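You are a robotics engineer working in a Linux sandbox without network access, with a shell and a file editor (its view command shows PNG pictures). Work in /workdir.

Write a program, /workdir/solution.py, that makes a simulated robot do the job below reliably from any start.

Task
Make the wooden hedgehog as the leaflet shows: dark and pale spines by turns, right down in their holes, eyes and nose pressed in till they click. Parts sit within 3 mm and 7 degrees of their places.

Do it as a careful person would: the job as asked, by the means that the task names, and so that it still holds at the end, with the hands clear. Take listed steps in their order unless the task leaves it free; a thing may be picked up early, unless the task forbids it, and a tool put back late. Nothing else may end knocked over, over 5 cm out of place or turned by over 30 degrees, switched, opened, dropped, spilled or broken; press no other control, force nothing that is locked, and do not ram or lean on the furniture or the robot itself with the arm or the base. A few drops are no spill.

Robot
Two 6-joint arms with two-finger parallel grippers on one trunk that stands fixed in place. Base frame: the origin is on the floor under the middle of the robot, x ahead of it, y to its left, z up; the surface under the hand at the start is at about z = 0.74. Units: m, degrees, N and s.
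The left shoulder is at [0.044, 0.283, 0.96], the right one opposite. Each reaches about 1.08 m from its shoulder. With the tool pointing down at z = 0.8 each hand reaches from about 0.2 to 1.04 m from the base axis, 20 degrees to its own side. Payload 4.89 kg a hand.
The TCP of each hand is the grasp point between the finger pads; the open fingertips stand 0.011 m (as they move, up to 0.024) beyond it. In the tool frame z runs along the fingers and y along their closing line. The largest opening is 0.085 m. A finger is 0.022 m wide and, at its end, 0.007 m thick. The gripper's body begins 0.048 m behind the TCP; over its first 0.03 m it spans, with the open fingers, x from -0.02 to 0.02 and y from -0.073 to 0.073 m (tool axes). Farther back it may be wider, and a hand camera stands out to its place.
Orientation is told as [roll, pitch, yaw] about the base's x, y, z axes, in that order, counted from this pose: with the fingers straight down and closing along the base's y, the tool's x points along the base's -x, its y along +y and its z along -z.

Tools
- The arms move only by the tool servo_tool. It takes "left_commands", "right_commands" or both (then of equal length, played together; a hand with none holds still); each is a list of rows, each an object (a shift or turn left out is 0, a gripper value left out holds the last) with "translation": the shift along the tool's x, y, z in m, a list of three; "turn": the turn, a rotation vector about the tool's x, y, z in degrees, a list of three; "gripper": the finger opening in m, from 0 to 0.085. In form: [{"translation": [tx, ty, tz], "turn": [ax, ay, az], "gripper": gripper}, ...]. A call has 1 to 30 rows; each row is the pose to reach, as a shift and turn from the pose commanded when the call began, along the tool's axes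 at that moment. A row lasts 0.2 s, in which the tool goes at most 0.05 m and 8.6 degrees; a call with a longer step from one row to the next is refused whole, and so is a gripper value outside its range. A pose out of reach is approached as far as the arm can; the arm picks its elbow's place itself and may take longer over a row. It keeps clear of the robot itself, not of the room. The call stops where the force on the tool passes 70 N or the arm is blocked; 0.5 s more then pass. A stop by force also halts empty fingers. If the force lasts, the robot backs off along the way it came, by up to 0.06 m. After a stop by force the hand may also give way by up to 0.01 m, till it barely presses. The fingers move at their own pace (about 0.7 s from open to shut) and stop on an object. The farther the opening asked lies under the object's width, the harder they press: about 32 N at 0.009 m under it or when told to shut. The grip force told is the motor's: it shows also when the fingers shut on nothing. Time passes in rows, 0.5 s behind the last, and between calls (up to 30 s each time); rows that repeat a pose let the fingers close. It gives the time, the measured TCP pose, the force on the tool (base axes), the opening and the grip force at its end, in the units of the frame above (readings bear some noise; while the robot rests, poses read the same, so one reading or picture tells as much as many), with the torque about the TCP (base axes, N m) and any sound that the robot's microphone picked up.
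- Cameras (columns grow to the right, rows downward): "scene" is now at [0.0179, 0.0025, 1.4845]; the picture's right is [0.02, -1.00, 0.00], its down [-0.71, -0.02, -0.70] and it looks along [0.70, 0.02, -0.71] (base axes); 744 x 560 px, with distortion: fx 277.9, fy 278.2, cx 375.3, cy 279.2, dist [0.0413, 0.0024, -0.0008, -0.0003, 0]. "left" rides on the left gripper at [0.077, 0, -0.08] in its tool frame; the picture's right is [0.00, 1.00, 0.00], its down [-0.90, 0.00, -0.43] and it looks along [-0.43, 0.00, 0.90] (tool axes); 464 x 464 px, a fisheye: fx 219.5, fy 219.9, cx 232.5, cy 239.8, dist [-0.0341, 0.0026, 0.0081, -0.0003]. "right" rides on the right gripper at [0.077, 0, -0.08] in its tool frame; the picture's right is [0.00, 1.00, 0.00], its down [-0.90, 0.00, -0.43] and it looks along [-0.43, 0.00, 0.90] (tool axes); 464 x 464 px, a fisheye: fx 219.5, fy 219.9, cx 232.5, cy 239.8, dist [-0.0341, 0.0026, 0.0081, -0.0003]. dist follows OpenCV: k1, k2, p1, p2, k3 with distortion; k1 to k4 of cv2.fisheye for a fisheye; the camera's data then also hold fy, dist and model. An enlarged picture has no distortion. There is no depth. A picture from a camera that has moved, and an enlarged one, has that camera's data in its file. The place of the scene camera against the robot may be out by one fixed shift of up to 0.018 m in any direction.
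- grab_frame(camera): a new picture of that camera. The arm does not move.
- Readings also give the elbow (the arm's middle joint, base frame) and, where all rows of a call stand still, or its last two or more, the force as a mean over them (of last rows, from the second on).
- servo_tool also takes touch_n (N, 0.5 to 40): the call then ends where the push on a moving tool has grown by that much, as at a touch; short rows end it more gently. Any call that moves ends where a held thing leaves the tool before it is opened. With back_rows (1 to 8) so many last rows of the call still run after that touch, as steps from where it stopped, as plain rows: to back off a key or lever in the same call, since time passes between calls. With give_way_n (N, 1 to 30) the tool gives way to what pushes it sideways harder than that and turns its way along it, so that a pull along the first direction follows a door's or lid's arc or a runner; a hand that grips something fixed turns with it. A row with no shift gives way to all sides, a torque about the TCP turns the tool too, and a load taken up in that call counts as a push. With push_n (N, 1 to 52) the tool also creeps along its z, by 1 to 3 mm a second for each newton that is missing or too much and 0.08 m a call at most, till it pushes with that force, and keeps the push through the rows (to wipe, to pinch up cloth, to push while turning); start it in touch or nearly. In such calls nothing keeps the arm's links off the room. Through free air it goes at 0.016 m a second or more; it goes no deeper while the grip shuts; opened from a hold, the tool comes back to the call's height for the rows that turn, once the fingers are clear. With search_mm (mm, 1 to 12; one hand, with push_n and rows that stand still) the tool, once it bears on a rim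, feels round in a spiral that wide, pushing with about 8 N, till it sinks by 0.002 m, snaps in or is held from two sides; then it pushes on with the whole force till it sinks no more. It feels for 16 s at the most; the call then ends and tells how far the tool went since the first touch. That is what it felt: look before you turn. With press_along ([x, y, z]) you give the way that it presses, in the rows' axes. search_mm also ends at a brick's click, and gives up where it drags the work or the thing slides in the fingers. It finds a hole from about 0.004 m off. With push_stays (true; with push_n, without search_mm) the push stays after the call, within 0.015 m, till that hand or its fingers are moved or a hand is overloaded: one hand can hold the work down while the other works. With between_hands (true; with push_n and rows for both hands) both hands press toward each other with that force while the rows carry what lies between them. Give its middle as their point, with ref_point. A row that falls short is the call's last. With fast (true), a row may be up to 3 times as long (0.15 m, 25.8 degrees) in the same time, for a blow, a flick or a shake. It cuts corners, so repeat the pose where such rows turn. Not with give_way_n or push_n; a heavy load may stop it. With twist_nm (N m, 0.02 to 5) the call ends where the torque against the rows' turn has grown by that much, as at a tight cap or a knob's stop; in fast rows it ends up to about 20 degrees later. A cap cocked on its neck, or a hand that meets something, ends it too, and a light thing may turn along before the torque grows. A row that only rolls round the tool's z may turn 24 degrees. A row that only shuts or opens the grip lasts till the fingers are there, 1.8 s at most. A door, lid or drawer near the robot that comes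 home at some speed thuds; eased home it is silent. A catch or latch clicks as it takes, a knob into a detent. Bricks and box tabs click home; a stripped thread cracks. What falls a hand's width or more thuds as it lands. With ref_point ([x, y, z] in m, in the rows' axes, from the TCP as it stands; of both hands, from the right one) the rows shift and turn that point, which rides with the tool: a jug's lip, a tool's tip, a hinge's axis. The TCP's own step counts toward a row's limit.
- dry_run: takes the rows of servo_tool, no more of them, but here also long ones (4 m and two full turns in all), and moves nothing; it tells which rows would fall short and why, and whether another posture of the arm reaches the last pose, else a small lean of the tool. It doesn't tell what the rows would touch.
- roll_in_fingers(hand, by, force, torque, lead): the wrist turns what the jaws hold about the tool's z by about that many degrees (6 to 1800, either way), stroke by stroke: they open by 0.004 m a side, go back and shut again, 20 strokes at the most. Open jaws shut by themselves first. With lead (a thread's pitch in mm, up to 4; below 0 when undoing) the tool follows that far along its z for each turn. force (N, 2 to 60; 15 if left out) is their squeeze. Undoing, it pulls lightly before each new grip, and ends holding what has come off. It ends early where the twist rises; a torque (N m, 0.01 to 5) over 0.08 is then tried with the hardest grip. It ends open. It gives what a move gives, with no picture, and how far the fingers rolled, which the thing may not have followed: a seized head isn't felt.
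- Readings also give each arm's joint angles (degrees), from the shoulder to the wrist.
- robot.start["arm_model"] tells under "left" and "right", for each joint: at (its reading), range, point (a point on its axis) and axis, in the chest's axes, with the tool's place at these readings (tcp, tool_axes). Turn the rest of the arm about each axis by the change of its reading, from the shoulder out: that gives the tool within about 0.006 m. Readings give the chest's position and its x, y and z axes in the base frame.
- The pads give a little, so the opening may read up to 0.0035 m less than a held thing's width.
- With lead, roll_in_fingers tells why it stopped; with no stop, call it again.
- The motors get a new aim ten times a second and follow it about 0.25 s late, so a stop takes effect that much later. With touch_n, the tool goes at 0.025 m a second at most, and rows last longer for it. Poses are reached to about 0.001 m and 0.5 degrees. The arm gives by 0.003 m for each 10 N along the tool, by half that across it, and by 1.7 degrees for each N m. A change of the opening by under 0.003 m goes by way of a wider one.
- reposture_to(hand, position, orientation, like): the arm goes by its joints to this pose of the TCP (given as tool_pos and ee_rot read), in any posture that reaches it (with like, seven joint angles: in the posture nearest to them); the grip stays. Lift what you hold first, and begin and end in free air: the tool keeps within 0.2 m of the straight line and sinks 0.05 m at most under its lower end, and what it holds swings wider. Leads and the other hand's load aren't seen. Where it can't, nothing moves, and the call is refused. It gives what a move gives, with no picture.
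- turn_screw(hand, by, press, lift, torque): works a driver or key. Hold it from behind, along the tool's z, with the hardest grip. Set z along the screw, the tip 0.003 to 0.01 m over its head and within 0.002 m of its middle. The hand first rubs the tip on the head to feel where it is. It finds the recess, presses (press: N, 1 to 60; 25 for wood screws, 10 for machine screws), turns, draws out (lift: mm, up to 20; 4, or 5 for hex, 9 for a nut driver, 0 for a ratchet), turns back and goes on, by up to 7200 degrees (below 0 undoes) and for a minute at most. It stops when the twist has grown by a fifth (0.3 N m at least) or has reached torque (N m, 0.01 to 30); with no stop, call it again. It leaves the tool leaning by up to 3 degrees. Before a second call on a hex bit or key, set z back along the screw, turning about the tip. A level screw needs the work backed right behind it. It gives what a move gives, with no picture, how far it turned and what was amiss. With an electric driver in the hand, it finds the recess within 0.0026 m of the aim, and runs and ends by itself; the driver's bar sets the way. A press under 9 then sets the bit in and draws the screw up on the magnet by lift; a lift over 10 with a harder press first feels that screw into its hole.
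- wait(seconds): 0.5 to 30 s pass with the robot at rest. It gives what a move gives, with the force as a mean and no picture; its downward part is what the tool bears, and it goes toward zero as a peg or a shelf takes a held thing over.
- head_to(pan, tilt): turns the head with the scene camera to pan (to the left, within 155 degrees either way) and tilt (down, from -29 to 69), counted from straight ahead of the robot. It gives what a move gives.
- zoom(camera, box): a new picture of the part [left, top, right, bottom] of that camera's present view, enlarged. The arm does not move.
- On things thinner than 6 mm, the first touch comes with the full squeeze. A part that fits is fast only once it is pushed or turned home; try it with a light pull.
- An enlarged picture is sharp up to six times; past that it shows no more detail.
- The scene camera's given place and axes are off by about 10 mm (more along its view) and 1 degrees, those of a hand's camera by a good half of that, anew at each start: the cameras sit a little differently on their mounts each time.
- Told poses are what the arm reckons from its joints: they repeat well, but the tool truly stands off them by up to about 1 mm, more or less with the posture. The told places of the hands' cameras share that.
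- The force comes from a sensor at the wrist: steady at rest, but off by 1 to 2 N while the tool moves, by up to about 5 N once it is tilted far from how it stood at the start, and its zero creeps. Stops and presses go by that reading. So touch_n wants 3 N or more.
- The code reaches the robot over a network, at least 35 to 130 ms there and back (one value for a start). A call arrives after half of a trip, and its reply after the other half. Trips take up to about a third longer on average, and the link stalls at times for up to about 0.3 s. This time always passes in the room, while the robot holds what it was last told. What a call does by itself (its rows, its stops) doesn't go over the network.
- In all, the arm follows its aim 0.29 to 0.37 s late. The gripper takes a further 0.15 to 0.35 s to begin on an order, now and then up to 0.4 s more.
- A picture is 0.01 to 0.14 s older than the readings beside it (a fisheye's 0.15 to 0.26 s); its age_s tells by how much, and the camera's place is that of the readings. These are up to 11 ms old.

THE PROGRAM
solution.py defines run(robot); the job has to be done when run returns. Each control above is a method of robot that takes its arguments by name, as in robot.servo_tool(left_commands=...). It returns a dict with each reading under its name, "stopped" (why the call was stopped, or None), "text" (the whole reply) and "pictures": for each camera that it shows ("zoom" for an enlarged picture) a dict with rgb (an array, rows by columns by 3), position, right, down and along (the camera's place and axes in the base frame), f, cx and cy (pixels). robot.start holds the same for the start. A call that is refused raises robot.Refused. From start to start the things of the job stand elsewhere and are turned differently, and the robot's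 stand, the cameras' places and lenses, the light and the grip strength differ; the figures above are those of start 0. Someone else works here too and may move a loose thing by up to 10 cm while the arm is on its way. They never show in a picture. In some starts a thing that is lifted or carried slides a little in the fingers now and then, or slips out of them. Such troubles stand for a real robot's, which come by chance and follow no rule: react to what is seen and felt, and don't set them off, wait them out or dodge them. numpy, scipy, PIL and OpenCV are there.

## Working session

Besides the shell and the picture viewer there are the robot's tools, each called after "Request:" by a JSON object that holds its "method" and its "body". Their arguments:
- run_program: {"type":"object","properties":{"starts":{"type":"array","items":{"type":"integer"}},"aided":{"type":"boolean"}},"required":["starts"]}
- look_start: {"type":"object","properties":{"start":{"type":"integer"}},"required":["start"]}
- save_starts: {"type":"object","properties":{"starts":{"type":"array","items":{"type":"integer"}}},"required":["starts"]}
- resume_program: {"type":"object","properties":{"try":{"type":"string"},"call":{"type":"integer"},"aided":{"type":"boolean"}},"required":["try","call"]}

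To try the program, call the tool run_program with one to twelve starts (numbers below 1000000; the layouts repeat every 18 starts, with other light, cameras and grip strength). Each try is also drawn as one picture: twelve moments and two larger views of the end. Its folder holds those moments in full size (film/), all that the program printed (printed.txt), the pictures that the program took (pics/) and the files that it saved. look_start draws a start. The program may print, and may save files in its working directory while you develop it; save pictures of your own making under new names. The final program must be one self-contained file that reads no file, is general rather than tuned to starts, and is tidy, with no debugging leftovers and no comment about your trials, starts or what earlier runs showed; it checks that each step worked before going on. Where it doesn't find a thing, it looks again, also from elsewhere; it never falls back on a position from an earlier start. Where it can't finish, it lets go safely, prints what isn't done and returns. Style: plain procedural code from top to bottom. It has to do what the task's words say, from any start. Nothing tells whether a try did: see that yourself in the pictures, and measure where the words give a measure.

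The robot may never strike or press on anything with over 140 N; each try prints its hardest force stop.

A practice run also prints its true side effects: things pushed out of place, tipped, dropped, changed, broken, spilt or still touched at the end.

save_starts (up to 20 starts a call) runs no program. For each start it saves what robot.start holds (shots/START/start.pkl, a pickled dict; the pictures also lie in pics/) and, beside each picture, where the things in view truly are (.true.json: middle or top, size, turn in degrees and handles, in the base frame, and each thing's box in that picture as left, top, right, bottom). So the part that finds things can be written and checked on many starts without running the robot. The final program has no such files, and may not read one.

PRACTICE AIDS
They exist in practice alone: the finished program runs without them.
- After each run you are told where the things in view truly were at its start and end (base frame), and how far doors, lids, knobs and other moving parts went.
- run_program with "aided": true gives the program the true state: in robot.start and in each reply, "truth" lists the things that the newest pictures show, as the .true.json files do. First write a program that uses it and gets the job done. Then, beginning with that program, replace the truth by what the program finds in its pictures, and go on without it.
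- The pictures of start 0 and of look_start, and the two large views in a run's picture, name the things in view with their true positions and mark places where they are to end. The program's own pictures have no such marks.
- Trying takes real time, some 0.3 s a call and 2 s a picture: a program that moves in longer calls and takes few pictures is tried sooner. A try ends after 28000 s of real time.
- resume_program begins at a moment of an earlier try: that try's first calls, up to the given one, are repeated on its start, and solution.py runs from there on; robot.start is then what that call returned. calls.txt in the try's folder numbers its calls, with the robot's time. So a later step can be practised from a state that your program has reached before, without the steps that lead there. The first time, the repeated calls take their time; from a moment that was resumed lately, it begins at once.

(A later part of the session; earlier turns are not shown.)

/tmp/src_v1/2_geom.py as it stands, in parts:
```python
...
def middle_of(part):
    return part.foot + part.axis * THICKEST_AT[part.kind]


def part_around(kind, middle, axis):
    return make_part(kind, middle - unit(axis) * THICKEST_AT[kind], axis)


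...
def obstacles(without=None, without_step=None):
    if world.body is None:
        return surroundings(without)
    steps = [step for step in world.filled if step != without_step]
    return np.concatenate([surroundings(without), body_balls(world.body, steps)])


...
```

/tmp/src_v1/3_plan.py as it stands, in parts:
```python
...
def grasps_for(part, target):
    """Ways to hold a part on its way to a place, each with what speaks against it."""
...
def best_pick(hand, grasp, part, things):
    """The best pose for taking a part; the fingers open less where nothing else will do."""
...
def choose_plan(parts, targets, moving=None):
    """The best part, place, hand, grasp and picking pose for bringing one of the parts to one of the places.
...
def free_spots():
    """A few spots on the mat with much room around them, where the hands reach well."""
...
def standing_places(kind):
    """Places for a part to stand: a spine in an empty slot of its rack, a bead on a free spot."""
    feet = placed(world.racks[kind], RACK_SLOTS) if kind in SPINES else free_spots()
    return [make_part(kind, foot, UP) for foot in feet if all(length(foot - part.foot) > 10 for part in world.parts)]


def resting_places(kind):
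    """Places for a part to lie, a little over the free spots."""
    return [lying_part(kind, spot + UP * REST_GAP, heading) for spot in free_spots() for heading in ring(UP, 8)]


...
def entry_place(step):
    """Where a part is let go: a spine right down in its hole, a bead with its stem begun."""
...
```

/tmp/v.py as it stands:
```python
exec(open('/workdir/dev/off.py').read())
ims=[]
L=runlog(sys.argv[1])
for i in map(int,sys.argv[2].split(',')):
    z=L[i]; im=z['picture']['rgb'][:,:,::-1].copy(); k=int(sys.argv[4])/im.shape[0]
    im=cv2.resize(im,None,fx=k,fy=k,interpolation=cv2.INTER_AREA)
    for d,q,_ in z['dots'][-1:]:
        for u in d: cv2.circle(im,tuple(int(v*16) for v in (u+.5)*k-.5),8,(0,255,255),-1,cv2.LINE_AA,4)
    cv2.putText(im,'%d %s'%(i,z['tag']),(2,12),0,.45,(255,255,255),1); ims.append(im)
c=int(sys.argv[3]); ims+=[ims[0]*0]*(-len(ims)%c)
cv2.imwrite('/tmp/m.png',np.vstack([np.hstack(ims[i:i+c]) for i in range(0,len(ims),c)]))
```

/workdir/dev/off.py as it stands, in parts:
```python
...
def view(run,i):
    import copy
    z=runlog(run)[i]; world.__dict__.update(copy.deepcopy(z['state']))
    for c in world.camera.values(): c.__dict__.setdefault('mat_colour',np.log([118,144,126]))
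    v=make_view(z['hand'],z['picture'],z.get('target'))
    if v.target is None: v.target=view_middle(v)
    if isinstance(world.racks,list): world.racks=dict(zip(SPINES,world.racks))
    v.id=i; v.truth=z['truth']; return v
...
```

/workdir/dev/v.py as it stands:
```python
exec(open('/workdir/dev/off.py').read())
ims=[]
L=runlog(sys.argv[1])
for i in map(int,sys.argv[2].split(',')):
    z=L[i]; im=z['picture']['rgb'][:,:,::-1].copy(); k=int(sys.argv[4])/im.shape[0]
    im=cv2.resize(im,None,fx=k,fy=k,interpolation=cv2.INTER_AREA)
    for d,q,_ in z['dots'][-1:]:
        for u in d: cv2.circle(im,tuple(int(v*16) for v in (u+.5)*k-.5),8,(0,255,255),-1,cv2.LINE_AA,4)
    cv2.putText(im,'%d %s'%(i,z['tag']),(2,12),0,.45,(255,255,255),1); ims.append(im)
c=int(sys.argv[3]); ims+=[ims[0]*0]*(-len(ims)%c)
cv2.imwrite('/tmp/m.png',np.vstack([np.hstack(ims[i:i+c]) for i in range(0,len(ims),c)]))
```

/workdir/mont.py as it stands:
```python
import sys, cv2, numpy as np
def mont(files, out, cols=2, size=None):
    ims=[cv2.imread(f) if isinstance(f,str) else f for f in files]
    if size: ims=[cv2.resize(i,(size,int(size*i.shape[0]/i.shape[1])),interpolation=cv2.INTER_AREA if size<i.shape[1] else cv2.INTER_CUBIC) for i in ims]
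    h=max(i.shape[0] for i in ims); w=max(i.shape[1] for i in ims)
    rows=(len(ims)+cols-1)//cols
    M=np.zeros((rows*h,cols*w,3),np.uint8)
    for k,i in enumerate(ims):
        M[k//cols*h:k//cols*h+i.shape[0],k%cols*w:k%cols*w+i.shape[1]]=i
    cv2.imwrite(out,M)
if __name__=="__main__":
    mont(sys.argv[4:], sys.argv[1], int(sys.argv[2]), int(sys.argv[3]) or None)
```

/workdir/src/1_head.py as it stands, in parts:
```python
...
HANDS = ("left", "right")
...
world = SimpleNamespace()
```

Request:
{"method": "run_program", "body": {"starts": [216,220,223,230,218,227], "aided": true}}

```text
start 216: the program ran to its end; ended at 762 s after 419 calls; force stops 0; side effects: none; picture: runs/029_start216/film.png
truly, at the start (base frame, m): hedgehog body middle [0.754, -0.083, 0.77], turned 164.0 degrees; walnut spine middle [0.74, 0.195, 0.782], turned -90.0 degrees; maple spine middle [0.74, -0.175, 0.782], turned -90.0 degrees; walnut spine middle [0.74, 0.155, 0.782], turned -90.0 degrees; maple spine middle [0.74, -0.215, 0.782], turned -90.0 degrees; walnut spine middle [0.782, 0.195, 0.782], turned -90.0 degrees; maple spine middle [0.782, -0.175, 0.782], turned -90.0 degrees; walnut spine middle [0.782, 0.155, 0.782], turned -90.0 degrees; maple spine middle [0.782, -0.215, 0.782], turned -90.0 degrees; walnut spine middle [0.824, 0.195, 0.782], turned -90.0 degrees; maple spine middle [0.824, -0.175, 0.782], turned -90.0 degrees; walnut spine middle [0.824, 0.155, 0.782], turned -90.0 degrees; maple spine middle [0.824, -0.215, 0.782], turned -90.0 degrees; glass eye middle [0.609, 0.201, 0.75], turned -90.0 degrees; glass eye middle [0.655, 0.234, 0.75], turned -125.0 degrees; glass nose middle [0.625, -0.123, 0.752], turned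 -25.0 degrees
truly, at the end (base frame, m): hedgehog body middle [0.692, -0.08, 0.77], turned 146.0 degrees; walnut spine middle [0.682, -0.108, 0.813], turned -47.0 degrees; maple spine middle [0.655, -0.096, 0.815], turned -108.0 degrees; walnut spine middle [0.715, -0.06, 0.813], turned -51.0 degrees; maple spine middle [0.7, -0.084, 0.819], turned -110.0 degrees; walnut spine middle [0.674, -0.068, 0.823], turned -75.0 degrees; maple spine middle [0.65, -0.05, 0.819], turned -136.0 degrees; walnut spine middle [0.633, -0.079, 0.812], turned -70.0 degrees; maple spine middle [0.694, -0.039, 0.815], turned 102.0 degrees; walnut spine middle [0.67, -0.025, 0.812], turned -129.0 degrees; maple spine middle [0.647, -0.016, 0.802], turned -2.0 degrees; walnut spine middle [0.629, -0.036, 0.807], turned -112.0 degrees; maple spine middle [0.616, -0.06, 0.802], turned -107.0 degrees; glass eye middle [0.716, -0.112, 0.777], turned -175.0 degrees; glass eye middle [0.731, -0.091, 0.777], turned -82.0 degrees; glass nose middle [0.748, -0.118, 0.769], turned -79.0 degrees
The hedgehog is built.
END filled 15 views 152 robot 762s real 1046s

start 220: the program ran to its end; ended at 677 s after 403 calls; force stops 0; side effects: none; picture: runs/029_start220/film.png
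truly, at the start (base frame, m): hedgehog body middle [0.722, 0.009, 0.77], turned 173.0 degrees; walnut spine middle [0.74, 0.195, 0.782], turned -90.0 degrees; maple spine middle [0.74, -0.175, 0.782], turned -90.0 degrees; walnut spine middle [0.74, 0.155, 0.782], turned -90.0 degrees; maple spine middle [0.74, -0.215, 0.782], turned -90.0 degrees; walnut spine middle [0.782, 0.195, 0.782], turned -90.0 degrees; maple spine middle [0.782, -0.175, 0.782], turned -90.0 degrees; walnut spine middle [0.782, 0.155, 0.782], turned -90.0 degrees; maple spine middle [0.782, -0.215, 0.782], turned -90.0 degrees; walnut spine middle [0.824, 0.195, 0.782], turned -90.0 degrees; maple spine middle [0.824, -0.175, 0.782], turned -90.0 degrees; walnut spine middle [0.824, 0.155, 0.782], turned -90.0 degrees; maple spine middle [0.824, -0.215, 0.782], turned -90.0 degrees; glass eye middle [0.614, 0.242, 0.75], turned -117.0 degrees; glass eye middle [0.648, 0.147, 0.75], turned 165.0 degrees; glass nose middle [0.647, -0.138, 0.752], turned 144.0 degrees
truly, at the end (base frame, m): hedgehog body middle [0.749, 0.07, 0.77], turned 175.0 degrees; walnut spine middle [0.754, 0.041, 0.813], turned -155.0 degrees; maple spine middle [0.725, 0.038, 0.815], turned -79.0 degrees; walnut spine middle [0.759, 0.099, 0.813], turned -155.0 degrees; maple spine middle [0.758, 0.07, 0.819], turned -109.0 degrees; walnut spine middle [0.728, 0.072, 0.823], turned -48.0 degrees; maple spine middle [0.731, 0.106, 0.815], turned -101.0 degrees; walnut spine middle [0.698, 0.042, 0.812], turned -92.0 degrees; maple spine middle [0.698, 0.074, 0.819], turned -110.0 degrees; walnut spine middle [0.703, 0.107, 0.812], turned -101.0 degrees; maple spine middle [0.679, 0.103, 0.802], turned -154.0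 degrees; walnut spine middle [0.673, 0.077, 0.807], turned -82.0 degrees; maple spine middle [0.674, 0.05, 0.802], turned -83.0 degrees; glass eye middle [0.787, 0.055, 0.777], turned -138.0 degrees; glass eye middle [0.789, 0.079, 0.777], turned -167.0 degrees; glass nose middle [0.818, 0.064, 0.769], turned 159.0 degrees
The hedgehog is built.
END filled 15 views 146 robot 677s real 983s

start 223: the program ran to its end; ended at 661 s after 399 calls; force stops 0; side effects: none; picture: runs/029_start223/film.png
truly, at the start (base frame, m): hedgehog body middle [0.757, 0.012, 0.77], turned -160.0 degrees; walnut spine middle [0.79, 0.195, 0.782], turned -90.0 degrees; maple spine middle [0.79, -0.175, 0.782], turned -90.0 degrees; walnut spine middle [0.79, 0.155, 0.782], turned -90.0 degrees; maple spine middle [0.79, -0.215, 0.782], turned -90.0 degrees; walnut spine middle [0.832, 0.195, 0.782], turned -90.0 degrees; maple spine middle [0.832, -0.175, 0.782], turned -90.0 degrees; walnut spine middle [0.832, 0.155, 0.782], turned -90.0 degrees; maple spine middle [0.832, -0.215, 0.782], turned -90.0 degrees; walnut spine middle [0.874, 0.195, 0.782], turned -90.0 degrees; maple spine middle [0.874, -0.175, 0.782], turned -90.0 degrees; walnut spine middle [0.874, 0.155, 0.782], turned -90.0 degrees; maple spine middle [0.874, -0.215, 0.782], turned -90.0 degrees; glass eye middle [0.71, 0.198, 0.75], turned -21.0 degrees; glass eye middle [0.68, 0.25, 0.75], turned 128.0 degrees; glass nose middle [0.75, -0.14, 0.752], turned 157.0 degrees
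truly, at the end (base frame, m): hedgehog body middle [0.756, -0.031, 0.77], turned 147.0 degrees; walnut spine middle [0.778, -0.01, 0.813], turned -144.0 degrees; maple spine middle [0.72, -0.049, 0.815], turned -106.0 degrees; walnut spine middle [0.747, -0.06, 0.813], turned -77.0 degrees; maple spine middle [0.763, -0.036, 0.819], turned -122.0 degrees; walnut spine middle [0.738, -0.019, 0.823], turned -72.0 degrees; maple spine middle [0.713, -0.003, 0.819], turned -135.0 degrees; walnut spine middle [0.697, -0.032, 0.812], turned -67.0 degrees; maple spine middle [0.757, 0.01, 0.815], turned -76.0 degrees; walnut spine middle [0.732, 0.023, 0.812], turned -110.0 degrees; maple spine middle [0.709, 0.031, 0.802], turned 0.0 degrees; walnut spine middle [0.692, 0.01, 0.807], turned -110.0 degrees; maple spine middle [0.68, -0.014, 0.802], turned -112.0 degrees; glass eye middle [0.795, -0.041, 0.777], turned 160.0 degrees; glass eye middle [0.782, -0.062, 0.777], turned 81.0 degrees; glass nose middle [0.814, -0.068, 0.769], turned 38.0 degrees
The hedgehog is built.
END filled 15 views 140 robot 661s real 1013s

start 230: the program ran to its end; ended at 624 s after 364 calls; force stops 0; side effects: none; picture: runs/029_start230/film.png
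truly, at the start (base frame, m): hedgehog body middle [0.718, 0.004, 0.77], turned 132.0 degrees; walnut spine middle [0.74, 0.195, 0.782], turned -90.0 degrees; maple spine middle [0.74, -0.175, 0.782], turned -90.0 degrees; walnut spine middle [0.74, 0.155, 0.782], turned -90.0 degrees; maple spine middle [0.74, -0.215, 0.782], turned -90.0 degrees; walnut spine middle [0.782, 0.195, 0.782], turned -90.0 degrees; maple spine middle [0.782, -0.175, 0.782], turned -90.0 degrees; walnut spine middle [0.782, 0.155, 0.782], turned -90.0 degrees; maple spine middle [0.782, -0.215, 0.782], turned -90.0 degrees; walnut spine middle [0.824, 0.195, 0.782], turned -90.0 degrees; maple spine middle [0.824, -0.175, 0.782], turned -90.0 degrees; walnut spine middle [0.824, 0.155, 0.782], turned -90.0 degrees; maple spine middle [0.824, -0.215, 0.782], turned -90.0 degrees; glass eye middle [0.663, 0.243, 0.75], turned 83.0 degrees; glass eye middle [0.636, 0.159, 0.75], turned -168.0 degrees; glass nose middle [0.665, -0.266, 0.752], turned 61.0 degrees
truly, at the end (base frame, m): hedgehog body middle [0.719, 0.005, 0.77], turned 133.0 degrees; walnut spine middle [0.703, -0.02, 0.813], turned -3.0 degrees; maple spine middle [0.679, -0.002, 0.815], turned -120.0 degrees; walnut spine middle [0.746, 0.02, 0.813], turned -64.0 degrees; maple spine middle [0.725, -0.001, 0.819], turned -120.0 degrees; walnut spine middle [0.705, 0.021, 0.823], turned -80.0 degrees; maple spine middle [0.731, 0.044, 0.815], turned -122.0 degrees; walnut spine middle [0.662, 0.02, 0.812], turned -88.0 degrees; maple spine middle [0.685, 0.043, 0.819], turned -141.0 degrees; walnut spine middle [0.71, 0.063, 0.812], turned -145.0 degrees; maple spine middle [0.69, 0.077, 0.802], turned -15.0 degrees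; walnut spine middle [0.668, 0.061, 0.807], turned -122.0 degrees; maple spine middle [0.65, 0.042, 0.802], turned -127.0 degrees; glass eye middle [0.754, -0.015, 0.777], turned 120.0 degrees; glass eye middle [0.736, -0.031, 0.777], turned 134.0 degrees; glass nose middle [0.766, -0.045, 0.769], turned -62.0 degrees
The hedgehog is built.
END filled 15 views 135 robot 624s real 882s

start 218: the program ran to its end; ended at 675 s after 396 calls; force stops 0; side effects: none; picture: runs/029_start218/film.png
truly, at the start (base frame, m): hedgehog body middle [0.721, -0.044, 0.77], turned 66.0 degrees; walnut spine middle [0.74, 0.145, 0.782], turned -90.0 degrees; maple spine middle [0.74, -0.225, 0.782], turned -90.0 degrees; walnut spine middle [0.74, 0.105, 0.782], turned -90.0 degrees; maple spine middle [0.74, -0.265, 0.782], turned -90.0 degrees; walnut spine middle [0.782, 0.145, 0.782], turned -90.0 degrees; maple spine middle [0.782, -0.225, 0.782], turned -90.0 degrees; walnut spine middle [0.782, 0.105, 0.782], turned -90.0 degrees; maple spine middle [0.782, -0.265, 0.782], turned -90.0 degrees; walnut spine middle [0.824, 0.145, 0.782], turned -90.0 degrees; maple spine middle [0.824, -0.225, 0.782], turned -90.0 degrees; walnut spine middle [0.824, 0.105, 0.782], turned -90.0 degrees; maple spine middle [0.824, -0.265, 0.782], turned -90.0 degrees; glass eye middle [0.654, 0.209, 0.75], turned -105.0 degrees; glass eye middle [0.646, 0.087, 0.75], turned -21.0 degrees; glass nose middle [0.617, -0.168, 0.752], turned 43.0 degrees
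truly, at the end (base frame, m): hedgehog body middle [0.747, 0.0, 0.77], turned 167.0 degrees; walnut spine middle [0.76, 0.027, 0.813], turned -159.0 degrees; maple spine middle [0.718, -0.029, 0.815], turned -83.0 degrees; walnut spine middle [0.747, -0.03, 0.813], turned -81.0 degrees; maple spine middle [0.755, -0.002, 0.819], turned -118.0 degrees; walnut spine middle [0.726, 0.005, 0.823], turned -55.0 degrees; maple spine middle [0.697, 0.012, 0.819], turned -115.0 degrees; walnut spine middle [0.691, -0.021, 0.812], turned -86.0 degrees; maple spine middle [0.734, 0.038, 0.815], turned -150.0 degrees; walnut spine middle [0.706, 0.042, 0.812], turned -108.0 degrees; maple spine middle [0.681, 0.042, 0.802], turned -169.0 degrees; walnut spine middle [0.672, 0.017, 0.807], turned -88.0 degrees; maple spine middle [0.669, -0.009, 0.802], turned -95.0 degrees; glass eye middle [0.781, -0.021, 0.777], turned 57.0 degrees; glass eye middle [0.787, 0.003, 0.777], turned 3.0 degrees; glass nose middle [0.813, -0.016, 0.769], turned -174.0 degrees
The hedgehog is built.
END filled 15 views 143 robot 675s real 972s

start 227: the program ran to its end; ended at 924 s after 501 calls; force stops 0; side effects: none; picture: runs/029_start227/film.png
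truly, at the start (base frame, m): hedgehog body middle [0.723, 0.004, 0.77], turned -32.0 degrees; walnut spine middle [0.74, 0.195, 0.782], turned -90.0 degrees; maple spine middle [0.74, -0.175, 0.782], turned -90.0 degrees; walnut spine middle [0.74, 0.155, 0.782], turned -90.0 degrees; maple spine middle [0.74, -0.215, 0.782], turned -90.0 degrees; walnut spine middle [0.782, 0.195, 0.782], turned -90.0 degrees; maple spine middle [0.782, -0.175, 0.782], turned -90.0 degrees; walnut spine middle [0.782, 0.155, 0.782], turned -90.0 degrees; maple spine middle [0.782, -0.215, 0.782], turned -90.0 degrees; walnut spine middle [0.824, 0.195, 0.782], turned -90.0 degrees; maple spine middle [0.824, -0.175, 0.782], turned -90.0 degrees; walnut spine middle [0.824, 0.155, 0.782], turned -90.0 degrees; maple spine middle [0.824, -0.215, 0.782], turned -90.0 degrees; glass eye middle [0.623, 0.226, 0.75], turned 8.0 degrees; glass eye middle [0.676, 0.273, 0.75], turned 118.0 degrees; glass nose middle [0.628, -0.117, 0.752], turned -32.0 degrees
truly, at the end (base frame, m): hedgehog body middle [0.735, -0.005, 0.77], turned 160.0 degrees; walnut spine middle [0.752, 0.02, 0.813], turned -16.0 degrees; maple spine middle [0.703, -0.031, 0.815], turned -93.0 degrees; walnut spine middle [0.732, -0.036, 0.813], turned -63.0 degrees; maple spine middle [0.743, -0.008, 0.819], turned -121.0 degrees; walnut spine middle [0.715, 0.002, 0.823], turned -60.0 degrees; maple spine middle [0.687, 0.012, 0.819], turned -120.0 degrees; walnut spine middle [0.678, -0.019, 0.812], turned -54.0 degrees; maple spine middle [0.727, 0.034, 0.815], turned -178.0 degrees; walnut spine middle [0.7, 0.042, 0.812], turned -116.0 degrees; maple spine middle [0.787, -0.129, 0.753], turned -176.0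 degrees; walnut spine middle [0.663, 0.02, 0.807], turned -96.0 degrees; maple spine middle [0.657, -0.005, 0.802], turned -99.0 degrees; glass eye middle [0.775, -0.007, 0.777], turned -140.0 degrees; glass eye middle [0.767, -0.03, 0.777], turned -97.0 degrees; glass nose middle [0.799, -0.029, 0.769], turned 103.0 degrees
Not done: part 15 (pale) is not in its hole
END filled 14 views 192 robot 924s real 1298s
```

```bash
cd /workdir && for d in runs/029*; do echo == $d $(grep -c "INJECTED TILT" $d/log.txt) tilts; grep -E "draw_out|reach_bottom.*False|insert -> False|is_in_hole.*False|press_home -> False|pick_up -> False" $d/log.txt | sed -E 's/\[[^]]*\]//g' | tr -s ' ' | tr '\n' ';'; echo; grep -cE ">press_home ([3-9]|1[0-4])$" $d/log.txt; done; awk '/>fill_hole 14/{f=1} f' runs/029_start227/log.txt | grep -v -E "fit_body|standing_out|fit_ball" | cut -c1-190 | head -90
```

```text
== runs/029_start216 11 tilts
 464 reach_bottom right 13.80 -> False; 468 draw_out right -> False; 480 is_in_hole right 8 -> False;
2
== runs/029_start218 7 tilts

4
== runs/029_start220 7 tilts
 607 reach_bottom right 13.80 -> False; 612 draw_out right -> False;
4
== runs/029_start223 8 tilts
 499 reach_bottom left 13.80 -> False; 503 draw_out left -> False;
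5
== runs/029_start227 8 tilts
 181 pick_up -> False; 713 insert -> False;
4
== runs/029_start230 10 tilts
 376 reach_bottom left 13.80 -> False; 381 draw_out left -> False;
3
 700  >fill_hole 14
 700   >pick_up right pale[825.3 -175.4 32.0][0.0 0.0] -> pale[681.8 39.7 54.6][-19.8 22.2] gpale[-5.0 0.0 21.5][0.0 0.0] R[0.0 0.0 20.0] m31.6
 703    fit_part (v140) (pale[825.1 -175.5 32.0][0.4 0.4],0.23,0.93) by [-0.4 -0.3 0.0] ERR [1.2 -0.4 0.2] tilt 1/0
 706    move right [820.6 -177.5 54.3] R[-0.1 -0.2 19.9] off [0.2 -0.3 0.8] 0.25 F [0.7 0.4 0.2] w 21.60  
 708    fingers 0 -> 12.00 F [0.5 0.6 -0.3] 25.40 
 710   pick_up -> True
 710   >insert right 14
 713    move right [761.9 -89.2 185.1] R[-7.1 -8.1 -7.8] off [117.0 -172.0 43.7] 58.28 F [0.9 0.3 -0.9] w 0.00 stopped in row 9 (right hand): the held thing left the tool; heard: thud
 713   insert -> False
 716    move right [730.3 -5.0 242.4] R[0.5 0.2 0.2] off [-0.2 -1.3 2.2] 0.57 F [0.7 0.1 -0.2] w 85.20  
 716   find_body right -> True
 718   search_spine (v142) pale -> (pale[794.6 -139.7 9.1][-31.4 57.1],0.96)
 718   >inspect_spine right pale [789.2 -131.1 7.6]
 726    search_spine (v143,v144) pale -> (pale[793.0 -138.1 15.9][-30.7 55.7],0.98)
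 726    fit_part (v143,v144) (pale[792.6 -137.4 16.5][-30.1 54.4],0.96,0.98) by [-0.6 1.0 2.2] ERR [0.4 -0.0 0.5] tilt 107/108
 726   inspect_spine -> pale[792.6 -137.4 16.5][-30.1 54.4]
 726  fill_hole -> False
 726  >fill_hole 14
 735   find_body right -> True
 737   search_spine (v146) pale -> (pale[794.4 -139.9 12.3][-31.0 51.0],0.97)
 737   >inspect_spine right pale [789.1 -131.9 16.0]
 742    search_spine (v147,v148) pale -> (pale[793.2 -138.0 15.2][-30.3 54.0],0.97)
 742    fit_part (v147,v148) (pale[792.8 -137.6 15.7][-30.0 54.0],0.96,0.98) by [-0.5 0.4 0.7] ERR [0.6 -0.3 -0.4] tilt 108/108
 742   inspect_spine -> pale[792.8 -137.6 15.7][-30.0 54.0]
 742  fill_hole -> False
 742  >fill_hole 14
 750   find_body right -> True
 752   search_spine (v150) pale -> (pale[792.2 -137.2 20.9][-28.7 51.2],0.97)
 752   >inspect_spine right pale [787.3 -129.2 16.8]
 757    search_spine (v151,v152) pale -> (pale[793.5 -138.3 15.0][-30.6 54.2],0.97)
 757    fit_part (v151,v152) (pale[792.7 -137.5 16.1][-29.9 54.0],0.96,0.98) by [-1.2 0.9 1.8] ERR [0.6 -0.2 -0.1] tilt 108/108
 757   inspect_spine -> pale[792.7 -137.5 16.1][-29.9 54.0]
 757  fill_hole -> False
 757  >check_work
 765   find_body right -> True
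 779    fit_part (v154,v155,v156,v157) (pale[742.1 -7.9 69.4][13.5 -5.1],0.62,0.98) by [-0.3 0.2 0.6] ERR [1.5 -0.8 0.4] tilt 14/15
 779    fit_part (v154,v155,v156,v157) (dark[731.7 -32.7 63.0][7.2 -20.1],0.58,0.96) by [-0.4 0.2 -0.2] ERR [1.0 -0.2 -0.5] tilt 21/22
 779    fit_part (v154,v155,v156,v157) (dark[749.7 17.5 63.2][18.2 9.8],0.55,0.98) by [-0.4 -0.1 -0.1] ERR [0.9 -0.8 -0.3] tilt 21/21
 779    fit_part (v154,v155,v156,v157) (dark[716.3 1.6 72.3][-2.1 0.8],0.56,0.96) by [-0.1 0.2 -1.0] ERR [0.9 -0.2 -0.5] tilt 2/2
 779    fit_part (v154,v155,v156,v157) (pale[706.0 -28.2 66.2][-8.5 -18.1],0.60,0.96) by [0.0 0.5 0.8] ERR [1.5 -0.3 0.8] tilt 20/20
 779    fit_part (v154,v155,v156,v157) (pale[727.0 30.5 66.3][4.3 18.3],0.53,0.97) by [-0.2 -0.1 0.7] ERR [0.7 -0.2 1.0] tilt 19/19
 779    fit_part (v154,v155,v156,v157) (pale[690.4 10.5 70.6][-17.5 5.9],0.54,0.98) by [-0.0 0.0 1.5] ERR [0.4 -0.4 1.3] tilt 18/18
 779    fit_part (v154,v155,v156,v157) (dark[683.2 -18.2 62.4][-21.7 -10.3],0.28,0.93) by [0.4 -0.1 0.1] ERR [1.4 -1.0 -0.2] tilt 24/24
 779    fit_part (v154,v155,v156,v157) (dark[702.9 37.4 62.4][-9.6 21.8],0.55,0.97) by [-0.1 -0.3 0.1] ERR [1.1 -0.8 -0.2] tilt 24/24
 779    fit_part (v154,v155,v156,v157) (dark[669.4 17.5 57.4][-30.2 9.0],0.35,0.94) by [0.6 -0.2 -0.1] ERR [1.3 -0.9 -0.9] tilt 32/32
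 779    fit_part (v154,v155,v156,v157) (pale[663.6 -5.3 53.9][-33.9 -3.2],0.56,0.97) by [0.1 -0.2 0.6] ERR [0.9 -0.9 0.4] tilt 34/34
 779  check_work -> None
 779  >fill_hole 14
 783   find_body right -> True
 786   search_spine (v159) pale -> (pale[792.4 -137.3 17.7][-29.1 52.6],0.96)
 786   >inspect_spine right pale [787.4 -129.1 13.9]
 791    search_spine (v160,v161) pale -> (pale[793.1 -138.1 15.1][-30.1 54.2],0.97)
 791    fit_part (v160,v161) (pale[792.8 -137.5 15.8][-30.0 54.0],0.94,0.98) by [-0.4 0.6 0.9] ERR [0.6 -0.2 -0.3] tilt 108/108
 791   inspect_spine -> pale[792.8 -137.5 15.8][-30.0 54.0]
 791  fill_hole -> False
 791  >fill_hole 14
 799   find_body right -> True
 802   search_spine (v163) pale -> (pale[794.5 -139.5 8.2][-31.8 53.3],0.97)
 802   >inspect_spine right pale [789.1 -131.3 11.1]
 807    search_spine (v164,v165) pale -> (pale[793.9 -139.1 13.2][-30.9 55.6],0.95)
 807    fit_part (v164,v165) (pale[792.5 -137.4 16.6][-29.9 54.0],0.96,0.98) by [-1.7 2.1 5.4] ERR [0.4 -0.1 0.4] tilt 108/108
 807   inspect_spine -> pale[792.5 -137.4 16.6][-29.9 54.0]
 807  fill_hole -> False
 807  >fill_hole 14
 816   find_body right -> True
 819   search_spine (v167) pale -> (pale[792.8 -137.2 17.7][-29.9 53.8],0.97)
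 819   >inspect_spine right pale [787.7 -128.9 14.4]
 823    search_spine (v168,v169) pale -> (pale[792.8 -138.1 15.5][-29.4 54.1],0.97)
 823    fit_part (v168,v169) (pale[792.7 -137.6 15.6][-29.9 54.0],0.96,0.98) by [0.2 0.5 -0.2] ERR [0.6 -0.3 -0.5] tilt 108/108
 823   inspect_spine -> pale[792.7 -137.6 15.6][-29.9 54.0]
 823  fill_hole -> False
 823  >check_work
 832   find_body right -> True
 846    fit_part (v171,v172,v173,v174) (pale[742.1 -8.0 69.7][13.5 -5.1],0.57,0.98) by [-0.2 0.1 0.7] ERR [1.5 -1.0 0.7] tilt 14/15
 846    fit_part (v171,v172,v173,v174) (dark[731.6 -32.8 63.0][7.2 -20.2],0.66,0.95) by [-0.3 0.2 -0.3] ERR [0.9 -0.3 -0.4] tilt 22/22
 846    fit_part (v171,v172,v173,v174) (dark[749.5 17.4 63.1][18.3 9.8],0.55,0.96) by [-0.6 -0.1 -0.3] ERR [0.7 -0.9 -0.4] tilt 21/21
 846    fit_part (v171,v172,v173,v174) (dark[716.2 1.6 72.8][-2.0 0.9],0.51,0.98) by [-0.1 0.2 -0.6] ERR [0.8 -0.3 0.1] tilt 2/2
 846    fit_part (v171,v172,v173,v174) (pale[705.9 -28.3 66.6][-8.6 -17.9],0.54,0.95) by [-0.0 0.4 1.0] ERR [1.3 -0.4 1.2] tilt 20/20
 846    fit_part (v171,v172,v173,v174) (pale[726.8 30.4 66.4][4.3 18.3],0.45,0.98) by [-0.3 -0.1 0.7] ERR [0.5 -0.3 1.1] tilt 19/19
 846    fit_part (v171,v172,v173,v174) (pale[690.4 10.4 70.4][-17.3 6.1],0.44,0.98) by [-0.0 -0.1 1.1] ERR [0.3 -0.6 1.1] tilt 18/18
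 846    fit_part (v171,v172,v173,v174) (dark[683.1 -18.2 62.4][-21.7 -10.3],0.28,0.91) by [0.4 0.0 -0.0] ERR [1.3 -1.0 -0.2] tilt 24/24
 846    fit_part (v171,v172,v173,v174) (dark[702.7 37.2 62.6][-9.6 21.7],0.37,0.97) by [-0.1 -0.3 0.1] ERR [1.0 -1.0 -0.1] tilt 24/24
 846    fit_part (v171,v172,v173,v174) (dark[669.3 17.3 57.5][-30.0 9.0],0.34,0.95) by [0.5 -0.3 -0.1] ERR [1.1 -1.1 -0.8] tilt 32/32
 846    fit_part (v171,v172,v173,v174) (pale[663.5 -5.4 53.9][-33.7 -3.2],0.42,0.98) by [0.0 -0.2 0.4] ERR [0.8 -1.0 0.4] tilt 34/34
 846  check_work -> None
 846  >fill_hole 14
 850   find_body right -> True
 853   search_spine (v176) pale -> (pale[794.4 -139.8 6.8][-31.2 54.0],0.97)
 853   >inspect_spine right pale [789.1 -131.5 9.7]
 860    search_spine (v177,v178) pale -> (pale[793.9 -139.1 12.0][-30.7 55.9],0.98)
```

```bash
cd /workdir && awk '/>fill_hole 8/{f=1} />fill_hole 9/{f=0} f' runs/029_start216/log.txt | cut -c1-175 | head -70; cat dev/off.py; python3 dev/v.py 029_start227 142,143,144 3 500
```

```text
 440  >fill_hole 8
 440   >pick_up right pale[781.0 -215.3 32.0][0.0 0.0] -> pale[689.9 -45.5 65.6][8.3 13.4] gpale[-5.0 0.0 21.5][0.0 0.0] R[0.0 0.0 35.0] m34.3
 444    fit_part (v85) (pale[781.1 -215.5 32.0][0.5 0.1],0.18,0.93) by [-0.1 -0.3 0.0] ERR [-0.8 -0.5 0.2] tilt 1/0
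 447    move right [777.1 -218.5 53.3] R[0.2 0.1 34.9] off [0.1 -0.1 -0.2] 0.25 F [-0.2 -0.1 0.3] w 21.50  
 449    fingers 0 -> 11.90 F [0.1 0.0 0.1] 28.80 
 451   pick_up -> True
 451   >insert right 8
 456    fit_body (v86) -> ([688.1 -82.9 0.1 142.8],0.97) [688.0 -82.0 30.0 143.0 0.0]
 458    fit_body (v87) -> ([687.9 -82.8 0.3 142.8],0.95) [688.0 -82.0 30.0 143.0 0.0]
 458     fit_part (v88,v90) (pale[694.2 -43.2 95.3][9.8 11.1],0.74,0.90) by [-0.6 -3.0 -1.6] ERR [-0.1 -4.2 -0.8] tilt 15/17
 458     fit_part (v88,v90) (pale[694.6 -44.4 94.7][10.5 9.6],0.73,0.92) by [0.0 -0.5 -0.6] ERR [0.4 -5.7 -1.3] tilt 14/17
 458     fit_part (v88,v90) (pale[694.0 -42.4 95.9][9.3 12.0],0.73,0.87) by [1.2 -1.9 -1.5] ERR [-0.3 -3.3 -0.3] tilt 15/17
 458     fit_part (v88,v90) (pale[694.5 -44.3 94.8][10.4 9.7],0.82,0.91) by [0.0 -0.8 -1.2] ERR [0.4 -5.6 -1.3] tilt 14/17
 458     fit_part (v88,v90) (pale[694.0 -42.3 95.9][9.3 12.1],0.74,0.86) by [-2.3 -3.3 -0.6] ERR [-0.4 -3.2 -0.2] tilt 15/17
 458     fit_part (v88,v90) (pale[694.1 -43.3 94.6][11.0 8.3],0.62,0.92) by [-0.7 0.8 -1.4] ERR [0.1 -4.9 -1.4] tilt 14/17
 458     fit_part (v88,v90) (pale[692.3 -38.3 93.3][9.2 11.4],0.53,0.84) by [-1.3 3.1 2.1] ERR [-2.0 0.7 -2.8] tilt 15/17
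 458     fit_part (v88,v90) (pale[692.1 -37.9 93.4][9.1 11.7],0.51,0.87) by [-0.1 0.3 0.1] ERR [-2.2 1.2 -2.7] tilt 15/17
 458     fit_part (v88,v90) (pale[693.9 -41.8 96.3][9.1 12.4],0.78,0.83) by [-1.4 -3.7 -6.3] ERR [-0.5 -2.6 0.1] tilt 15/17
 458     fit_part (v88,v90) (pale[694.1 -43.3 94.7][11.0 8.4],0.68,0.87) by [-0.7 0.5 -1.8] ERR [0.0 -4.8 -1.3] tilt 14/17
 458     fit_part (v88,v90) (pale[697.2 -36.2 111.5][7.6 15.5],0.66,0.52) by [1.6 -1.2 2.4] ERR [2.5 3.5 15.3] tilt 17/17
 458     fit_part (v88,v90) (pale[698.1 -37.8 111.8][9.7 12.0],0.68,0.70) by [-0.1 0.1 0.1] ERR [3.8 1.3 15.7] tilt 16/17
 458     fit_part (v88,v90) (pale[693.1 -40.5 94.3][6.9 18.2],0.71,0.81) by [-1.7 -0.7 -2.6] ERR [-1.7 -0.3 -2.0] tilt 20/17
 458     fit_part (v88,v90) (pale[693.2 -41.1 94.0][7.2 17.7],0.71,0.81) by [-0.0 -0.3 -0.4] ERR [-1.5 -1.0 -2.3] tilt 19/17
 458     fit_part (v88,v90) (pale[694.0 -43.0 94.9][11.0 8.3],0.63,0.94) by [-0.0 -4.5 -1.8] ERR [-0.0 -4.5 -1.1] tilt 14/17
 458     fit_part (v88,v90) (pale[694.1 -43.4 94.6][11.1 8.1],0.63,0.89) by [0.1 -0.4 -0.3] ERR [0.1 -5.0 -1.5] tilt 14/17
 458     fit_part (v88,v90) (pale[693.1 -40.5 94.6][7.1 17.9],0.72,0.81) by [-3.3 2.4 -3.5] ERR [-1.6 -0.4 -1.8] tilt 19/17
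 458     fit_part (v88,v90) (pale[693.1 -40.8 94.1][7.0 18.1],0.77,0.81) by [0.1 -0.4 -0.4] ERR [-1.6 -0.7 -2.2] tilt 19/17
 458     fit_part (v88,v90) (pale[692.8 -40.5 94.6][13.4 3.0],0.46,0.90) by [-1.0 -2.7 -2.2] ERR [-0.8 -3.0 -1.5] tilt 14/17
 458     fit_part (v88,v90) (pale[692.8 -40.6 94.5][13.4 3.0],0.47,0.90) by [-0.0 -0.1 -0.0] ERR [-0.8 -3.1 -1.5] tilt 14/17
 458    look_at_load right -> True
 458    INJECTED TILT -2.89 4.01
 462    move right [691.5 -23.9 95.1] R[-16.1 -17.7 -63.5] off [0.8 0.1 1.4] 0.35 F [-0.1 0.8 3.2] w 11.90  
 464     move right [690.2 -24.7 91.8] R[-16.0 -17.4 -63.6] off [1.3 2.1 9.9] 0.16 F [-0.2 -0.1 -3.1] w 11.60 stopped in row 4 (right hand): the force on the tool changed 
 464    reach_bottom right [687.0 -49.6 52.2] [0.1 0.2 1.0] 13.80 [-0.3 -0.2 0.1] -> False
 465     move right [692.2 -23.4 96.7] R[-16.0 -17.4 -63.6] off [1.4 0.4 1.1] 0.00 F [-0.2 0.1 -3.2] w 11.60  
 466     move right [691.4 -23.5 98.5] R[-16.0 -17.5 -63.6] off [0.2 -0.4 -0.0] 0.10 F [0.2 -0.2 -3.1] w 11.60  
 468     move right [690.4 -23.9 93.5] R[-16.0 -17.6 -63.5] off [1.5 2.9 10.4] 0.22 F [0.7 1.1 -0.1] w 11.60 stopped in row 7 (right hand): the force on the tool changed 
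 468    draw_out right [0.1 0.2 1.0] [-0.3 -0.2 0.1] -> False
 470    fingers 16.70 -> 16.50 F [-0.1 -0.2 -1.2] 0.10 
 472   insert -> True
 472    fit_body (v91) -> ([689.3 -80.4 0.2 146.1],0.86) [690.0 -79.0 30.0 146.0 0.0]
 472     fit_part (v91) (pale[688.9 -43.4 66.6][8.7 14.7],0.37,0.44) by [-0.1 0.1 1.1] ERR [1.4 -15.8 -3.6] tilt 17/38
 472    standing_out (v91) 8 -> None
 475    fit_body (v92) -> ([689.4 -79.8 0.5 146.0],0.89) [690.0 -79.0 30.0 146.0 0.0]
 475     fit_part (v92) (pale[687.4 -43.0 65.5][4.5 15.1],0.14,0.39) by [0.3 -0.2 -0.5] ERR [-0.8 -15.3 -4.7] tilt 16/38
 475    standing_out (v92) 8 -> None
 480    fit_body (v93) -> ([688.8 -80.0 0.1 145.8],0.90) [690.0 -79.0 30.0 146.0 0.0]
 480     fit_part (v93) (pale[687.1 -44.3 63.6][5.4 13.6],0.00,0.50) by [-0.0 -0.6 -2.2] ERR [-1.0 -16.8 -6.5] tilt 15/38
 480    standing_out (v93) 8 -> None
 480   is_in_hole right 8 -> False
 483    fit_body (v94) -> ([689.3 -80.0 -0.1 146.0],0.92) [690.0 -79.0 30.0 146.0 0.0]
 483    fit_body (v94) -> ([689.3 -80.0 -0.2 146.0],0.93) [690.0 -79.0 30.0 146.0 0.0]
 483   find_body right -> True
 485   search_spine (v95) pale -> (pale[687.3 -33.3 73.7][3.5 38.0],0.98)
 485   >inspect_spine right pale [688.0 -27.0 81.8]
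 490    search_spine (v96,v97) pale -> (pale[687.2 -32.2 70.9][3.5 38.8],0.95)
 490    fit_part (v96,v97) (pale[687.6 -31.1 72.1][3.1 37.9],0.89,0.98) by [0.6 1.4 0.9] ERR [-0.9 0.2 0.2] tilt 38/38
 490   inspect_spine -> pale[687.6 -31.1 72.1][3.1 37.9]
 490   >pick_up left pale[687.6 -31.1 72.1][3.1 37.9] -> pale[688.6 -43.5 65.4][7.6 13.9] gpale[-5.0 0.0 21.5][0.0 0.0] R[-37.1 -9.2 -16.9] m33.4
 499    fit_part (v98) (pale[689.3 -30.2 72.1][3.5 37.8],0.51,0.93) by [1.5 1.0 -0.0] ERR [0.9 1.1 0.2] tilt 38/38
 503    move left [685.5 -15.7 88.0] R[-36.9 -9.3 -16.8] off [-0.2 -0.2 -0.2] 0.25 F [-0.9 -0.2 -2.6] w 21.50  
 504    fingers 0 -> 11.90 F [-1.0 -0.4 -2.4] 29.30 
 507   pick_up -> True
 507   >insert left 8
 510    fit_body (v99) -> ([690.9 -79.1 -0.1 146.0],0.95) [690.0 -79.0 30.0 146.0 0.0]
 512    fit_body (v100) -> ([690.8 -79.0 0.1 146.1],0.93) [690.0 -79.0 30.0 146.0 0.0]
 512     fit_part (v101,v103) (pale[697.7 -30.1 113.6][8.7 14.0],0.95,0.95) by [0.0 0.3 -0.5] ERR [1.3 0.4 -0.6] tilt 17/17
 512     fit_part (v101,v103) (pale[697.7 -30.0 113.6][8.7 14.0],0.95,0.93) by [0.0 0.1 0.1] ERR [1.3 0.5 -0.6] tilt 17/17
 512    look_at_load left -> True
 516    move left [691.6 -30.8 94.5] R[-10.3 -11.8 -72.6] off [0.4 -0.0 -0.5] 0.43 F [-0.6 0.0 -1.1] w 11.90  
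import time,sys,pickle,glob,os
sys.path.insert(0,'/workdir')
from mont import mont
for f in sorted(glob.glob('/workdir/src/[0-9]*.py')): exec(compile(open(f).read(),f,'exec'))
np.set_printoptions(precision=2,suppress=True,linewidth=200)
def reset():
    world.origin={h:UP*740 for h in HANDS}; world.camera={h:SimpleNamespace(error=np.zeros(6),mat_colour=np.log([118,144,126])) for h in HANDS}
    world.filled=[];world.parts=[];world.racks={};world.held={h:None for h in HANDS};world.clutter=np.zeros((0,4))
reset(); world.chance=np.random.default_rng(0); world.setbacks=0
def oldview(z):
    world.reading=z['read']; return make_view(z['hand'],z)
def draw(view,shape,col=(0,255,255),im=None,k=1):
    if im is None: im=cv2.resize((view.rgb[:,:,::-1]*(0.6+0.4*view.clear[...,None])).astype(np.uint8),None,fx=k,fy=k,interpolation=cv2.INTER_CUBIC)
    for cloud,_ in shape:
        p,n=contour(project(view,cloud),cloud,5)
        for u in project(view,p): cv2.circle(im,tuple(int(v*16) for v in (u+.5)*k-.5),10,col,-1,cv2.LINE_AA,4)
    return im
_cache={}
def runlog(run):
    if run not in _cache:
        if len(_cache)>1: _cache.clear()
        _cache[run]=pickle.load(open(sorted(glob.glob('/workdir/runs/%s*/log.pkl'%run))[0],'rb'))
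    return _cache[run]
def view(run,i):
    import copy
    z=runlog(run)[i]; world.__dict__.update(copy.deepcopy(z['state']))
    for c in world.camera.values(): c.__dict__.setdefault('mat_colour',np.log([118,144,126]))
    v=make_view(z['hand'],z['picture'],z.get('target'))
    if v.target is None: v.target=view_middle(v)
    if isinstance(world.racks,list): world.racks=dict(zip(SPINES,world.racks))
    v.id=i; v.truth=z['truth']; return v
def tr(v,name):
    return [np.r_[np.array(t['centre'])*1000-[0,0,740],t.get('yaw',0),t.get('tilt',0)] for t in v.truth or [] if name in t['name']]
def crop(v,p,r,shape=(),size=300):
    c=project(v,p); h=r*pixels_per_mm(v,p); k=size/2/h
    M=np.array([[k,0,size/2-k*c[0]],[0,k,size/2-k*c[1]]])
    im=cv2.warpAffine(v.rgb[:,:,::-1].astype(np.uint8),M,(size,size),flags=cv2.INTER_CUBIC)
    for cloud,_ in shape:
        q,n=contour(project(v,cloud),cloud,5)
        for u in project(v,q): cv2.circle(im,tuple(int(x*16) for x in M@np.r_[u,1]),8,(0,255,255),-1,cv2.LINE_AA,4)
    return im
```

View /tmp/m.png

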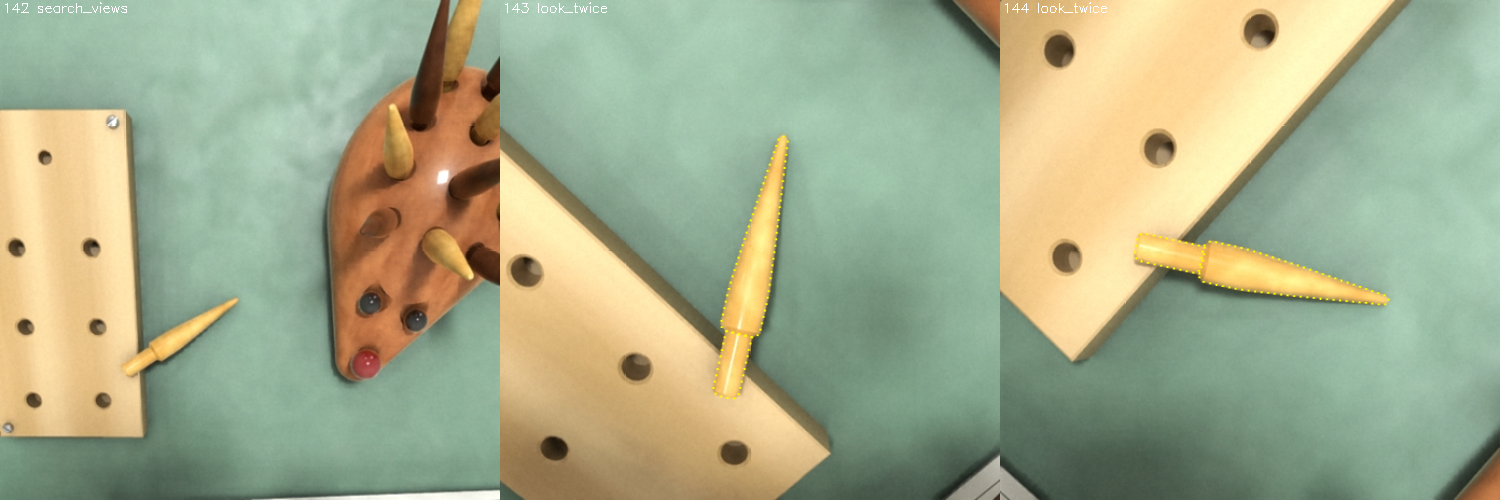

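```bash
cd /workdir && python3 - <<'E'
exec(open('/workdir/dev/off.py').read())
v=view('029_start227',144)
ax=np.sin(np.radians([-30.1,54.4])); ax=np.r_[ax,-np.sqrt(1-ax@ax)]
part=part_around('pale',np.array([792.6,-137.4,16.5]),ax); world.parts=[part]
things=obstacles(part)
entry=entry_place(14)
rest=resting_places('pale')
print('spots',free_spots())
for hand in HANDS:
    print(hand,'stand',[round(float(best_pick(hand,g,part,things).merit),1) for g,_ in grasps_for(part,entry)])
    print(hand,'lay',[round(float(best_pick(hand,g,part,things).merit),1) for g,_ in grasps_for(part,rest[0])])
for r in rest:
    a=choose_plan([part],[r]); b=choose_plan([r],[entry]+standing_places('pale')[:2],moving=part)
    print(middle_of(r),r.axis,a and round(a.merit,1),b and round(b.merit,1))
E
python3 dev/v.py 029_start216 88,89,90 3 600
```

```text
spots [array([659.19, -90.34,   0.  ]), array([659.19,  89.66,   0.  ]), array([779.19,  89.66,   0.  ])]
left stand [-100.0, -100.0, -100.0, -100.0, -2.3, -2.3, -2.3, -2.3]
left lay [-100.0, -100.0, -100.0, -100.0, -100.0, -2.3, -2.2, -1.9, -2.3, -24.0, -1.5, -0.8, -0.7, -2.3, -19.6, -0.4, -0.7, -0.7, -1.2, -13.3, -1.7, -1.4, -0.7, -2.2, -13.3, -0.6, -100.0, -100.0, -1.0, -1.8, -100.0, -100.0, -100.0, -100.0, -100.0, -100.0, -100.0, -100.0, -100.0, -100.0, -100.0, -100.0, -100.0, -34.5, -100.0, -100.0, -100.0, -100.0, -100.0, -101.6]
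right stand [-100.0, -100.0, -100.0, -100.0, -2.3, -2.3, -2.3, -2.3]
right lay [-100.0, -100.0, -100.0, -100.0, -100.0, -2.3, -2.2, -1.9, -2.3, -24.0, -1.5, -0.8, -0.7, -2.3, -19.6, -0.4, -0.7, -0.7, -1.2, -13.3, -1.7, -1.4, -0.7, -2.2, -13.3, -0.5, -0.7, 2.6, -1.0, -1.8, -0.4, -0.7, -0.7, 17.0, -11.1, -0.7, -0.7, -0.7, 7.7, -19.8, -100.0, -100.0, -100.0, -100.0, -100.0, -100.0, -100.0, -100.0, -100.0, -101.6]
[659.19 -90.34  10.  ] [-1.  0.  0.] None None
[659.19 -90.34  10.  ] [-0.71 -0.71  0.  ] None 30.0
[659.19 -90.34  10.  ] [-0. -1.  0.] None 30.2
[659.19 -90.34  10.  ] [ 0.71 -0.71  0.  ] None 29.6
[659.19 -90.34  10.  ] [ 1. -0.  0.] None None
[659.19 -90.34  10.  ] [0.71 0.71 0.  ] None None
[659.19 -90.34  10.  ] [0. 1. 0.] 26.3 None
[659.19 -90.34  10.  ] [-0.71  0.71  0.  ] 17.3 None
[659.19  89.66  10.  ] [-1.  0.  0.] None None
[659.19  89.66  10.  ] [-0.71 -0.71  0.  ] 8.6 None
[659.19  89.66  10.  ] [-0. -1.  0.] 27.0 None
[659.19  89.66  10.  ] [ 0.71 -0.71  0.  ] 26.2 None
[659.19  89.66  10.  ] [ 1. -0.  0.] None None
[659.19  89.66  10.  ] [0.71 0.71 0.  ] None 28.6
[659.19  89.66  10.  ] [0. 1. 0.] None 30.2
[659.19  89.66  10.  ] [-0.71  0.71  0.  ] None 28.1
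[779.19  89.66  10.  ] [-1.  0.  0.] None None
[779.19  89.66  10.  ] [-0.71 -0.71  0.  ] None None
[779.19  89.66  10.  ] [-0. -1.  0.] None None
[779.19  89.66  10.  ] [ 0.71 -0.71  0.  ] 9.4 None
[779.19  89.66  10.  ] [ 1. -0.  0.] None None
[779.19  89.66  10.  ] [0.71 0.71 0.  ] None 29.1
[779.19  89.66  10.  ] [0. 1. 0.] None 28.8
[779.19  89.66  10.  ] [-0.71  0.71  0.  ] None 28.0
```

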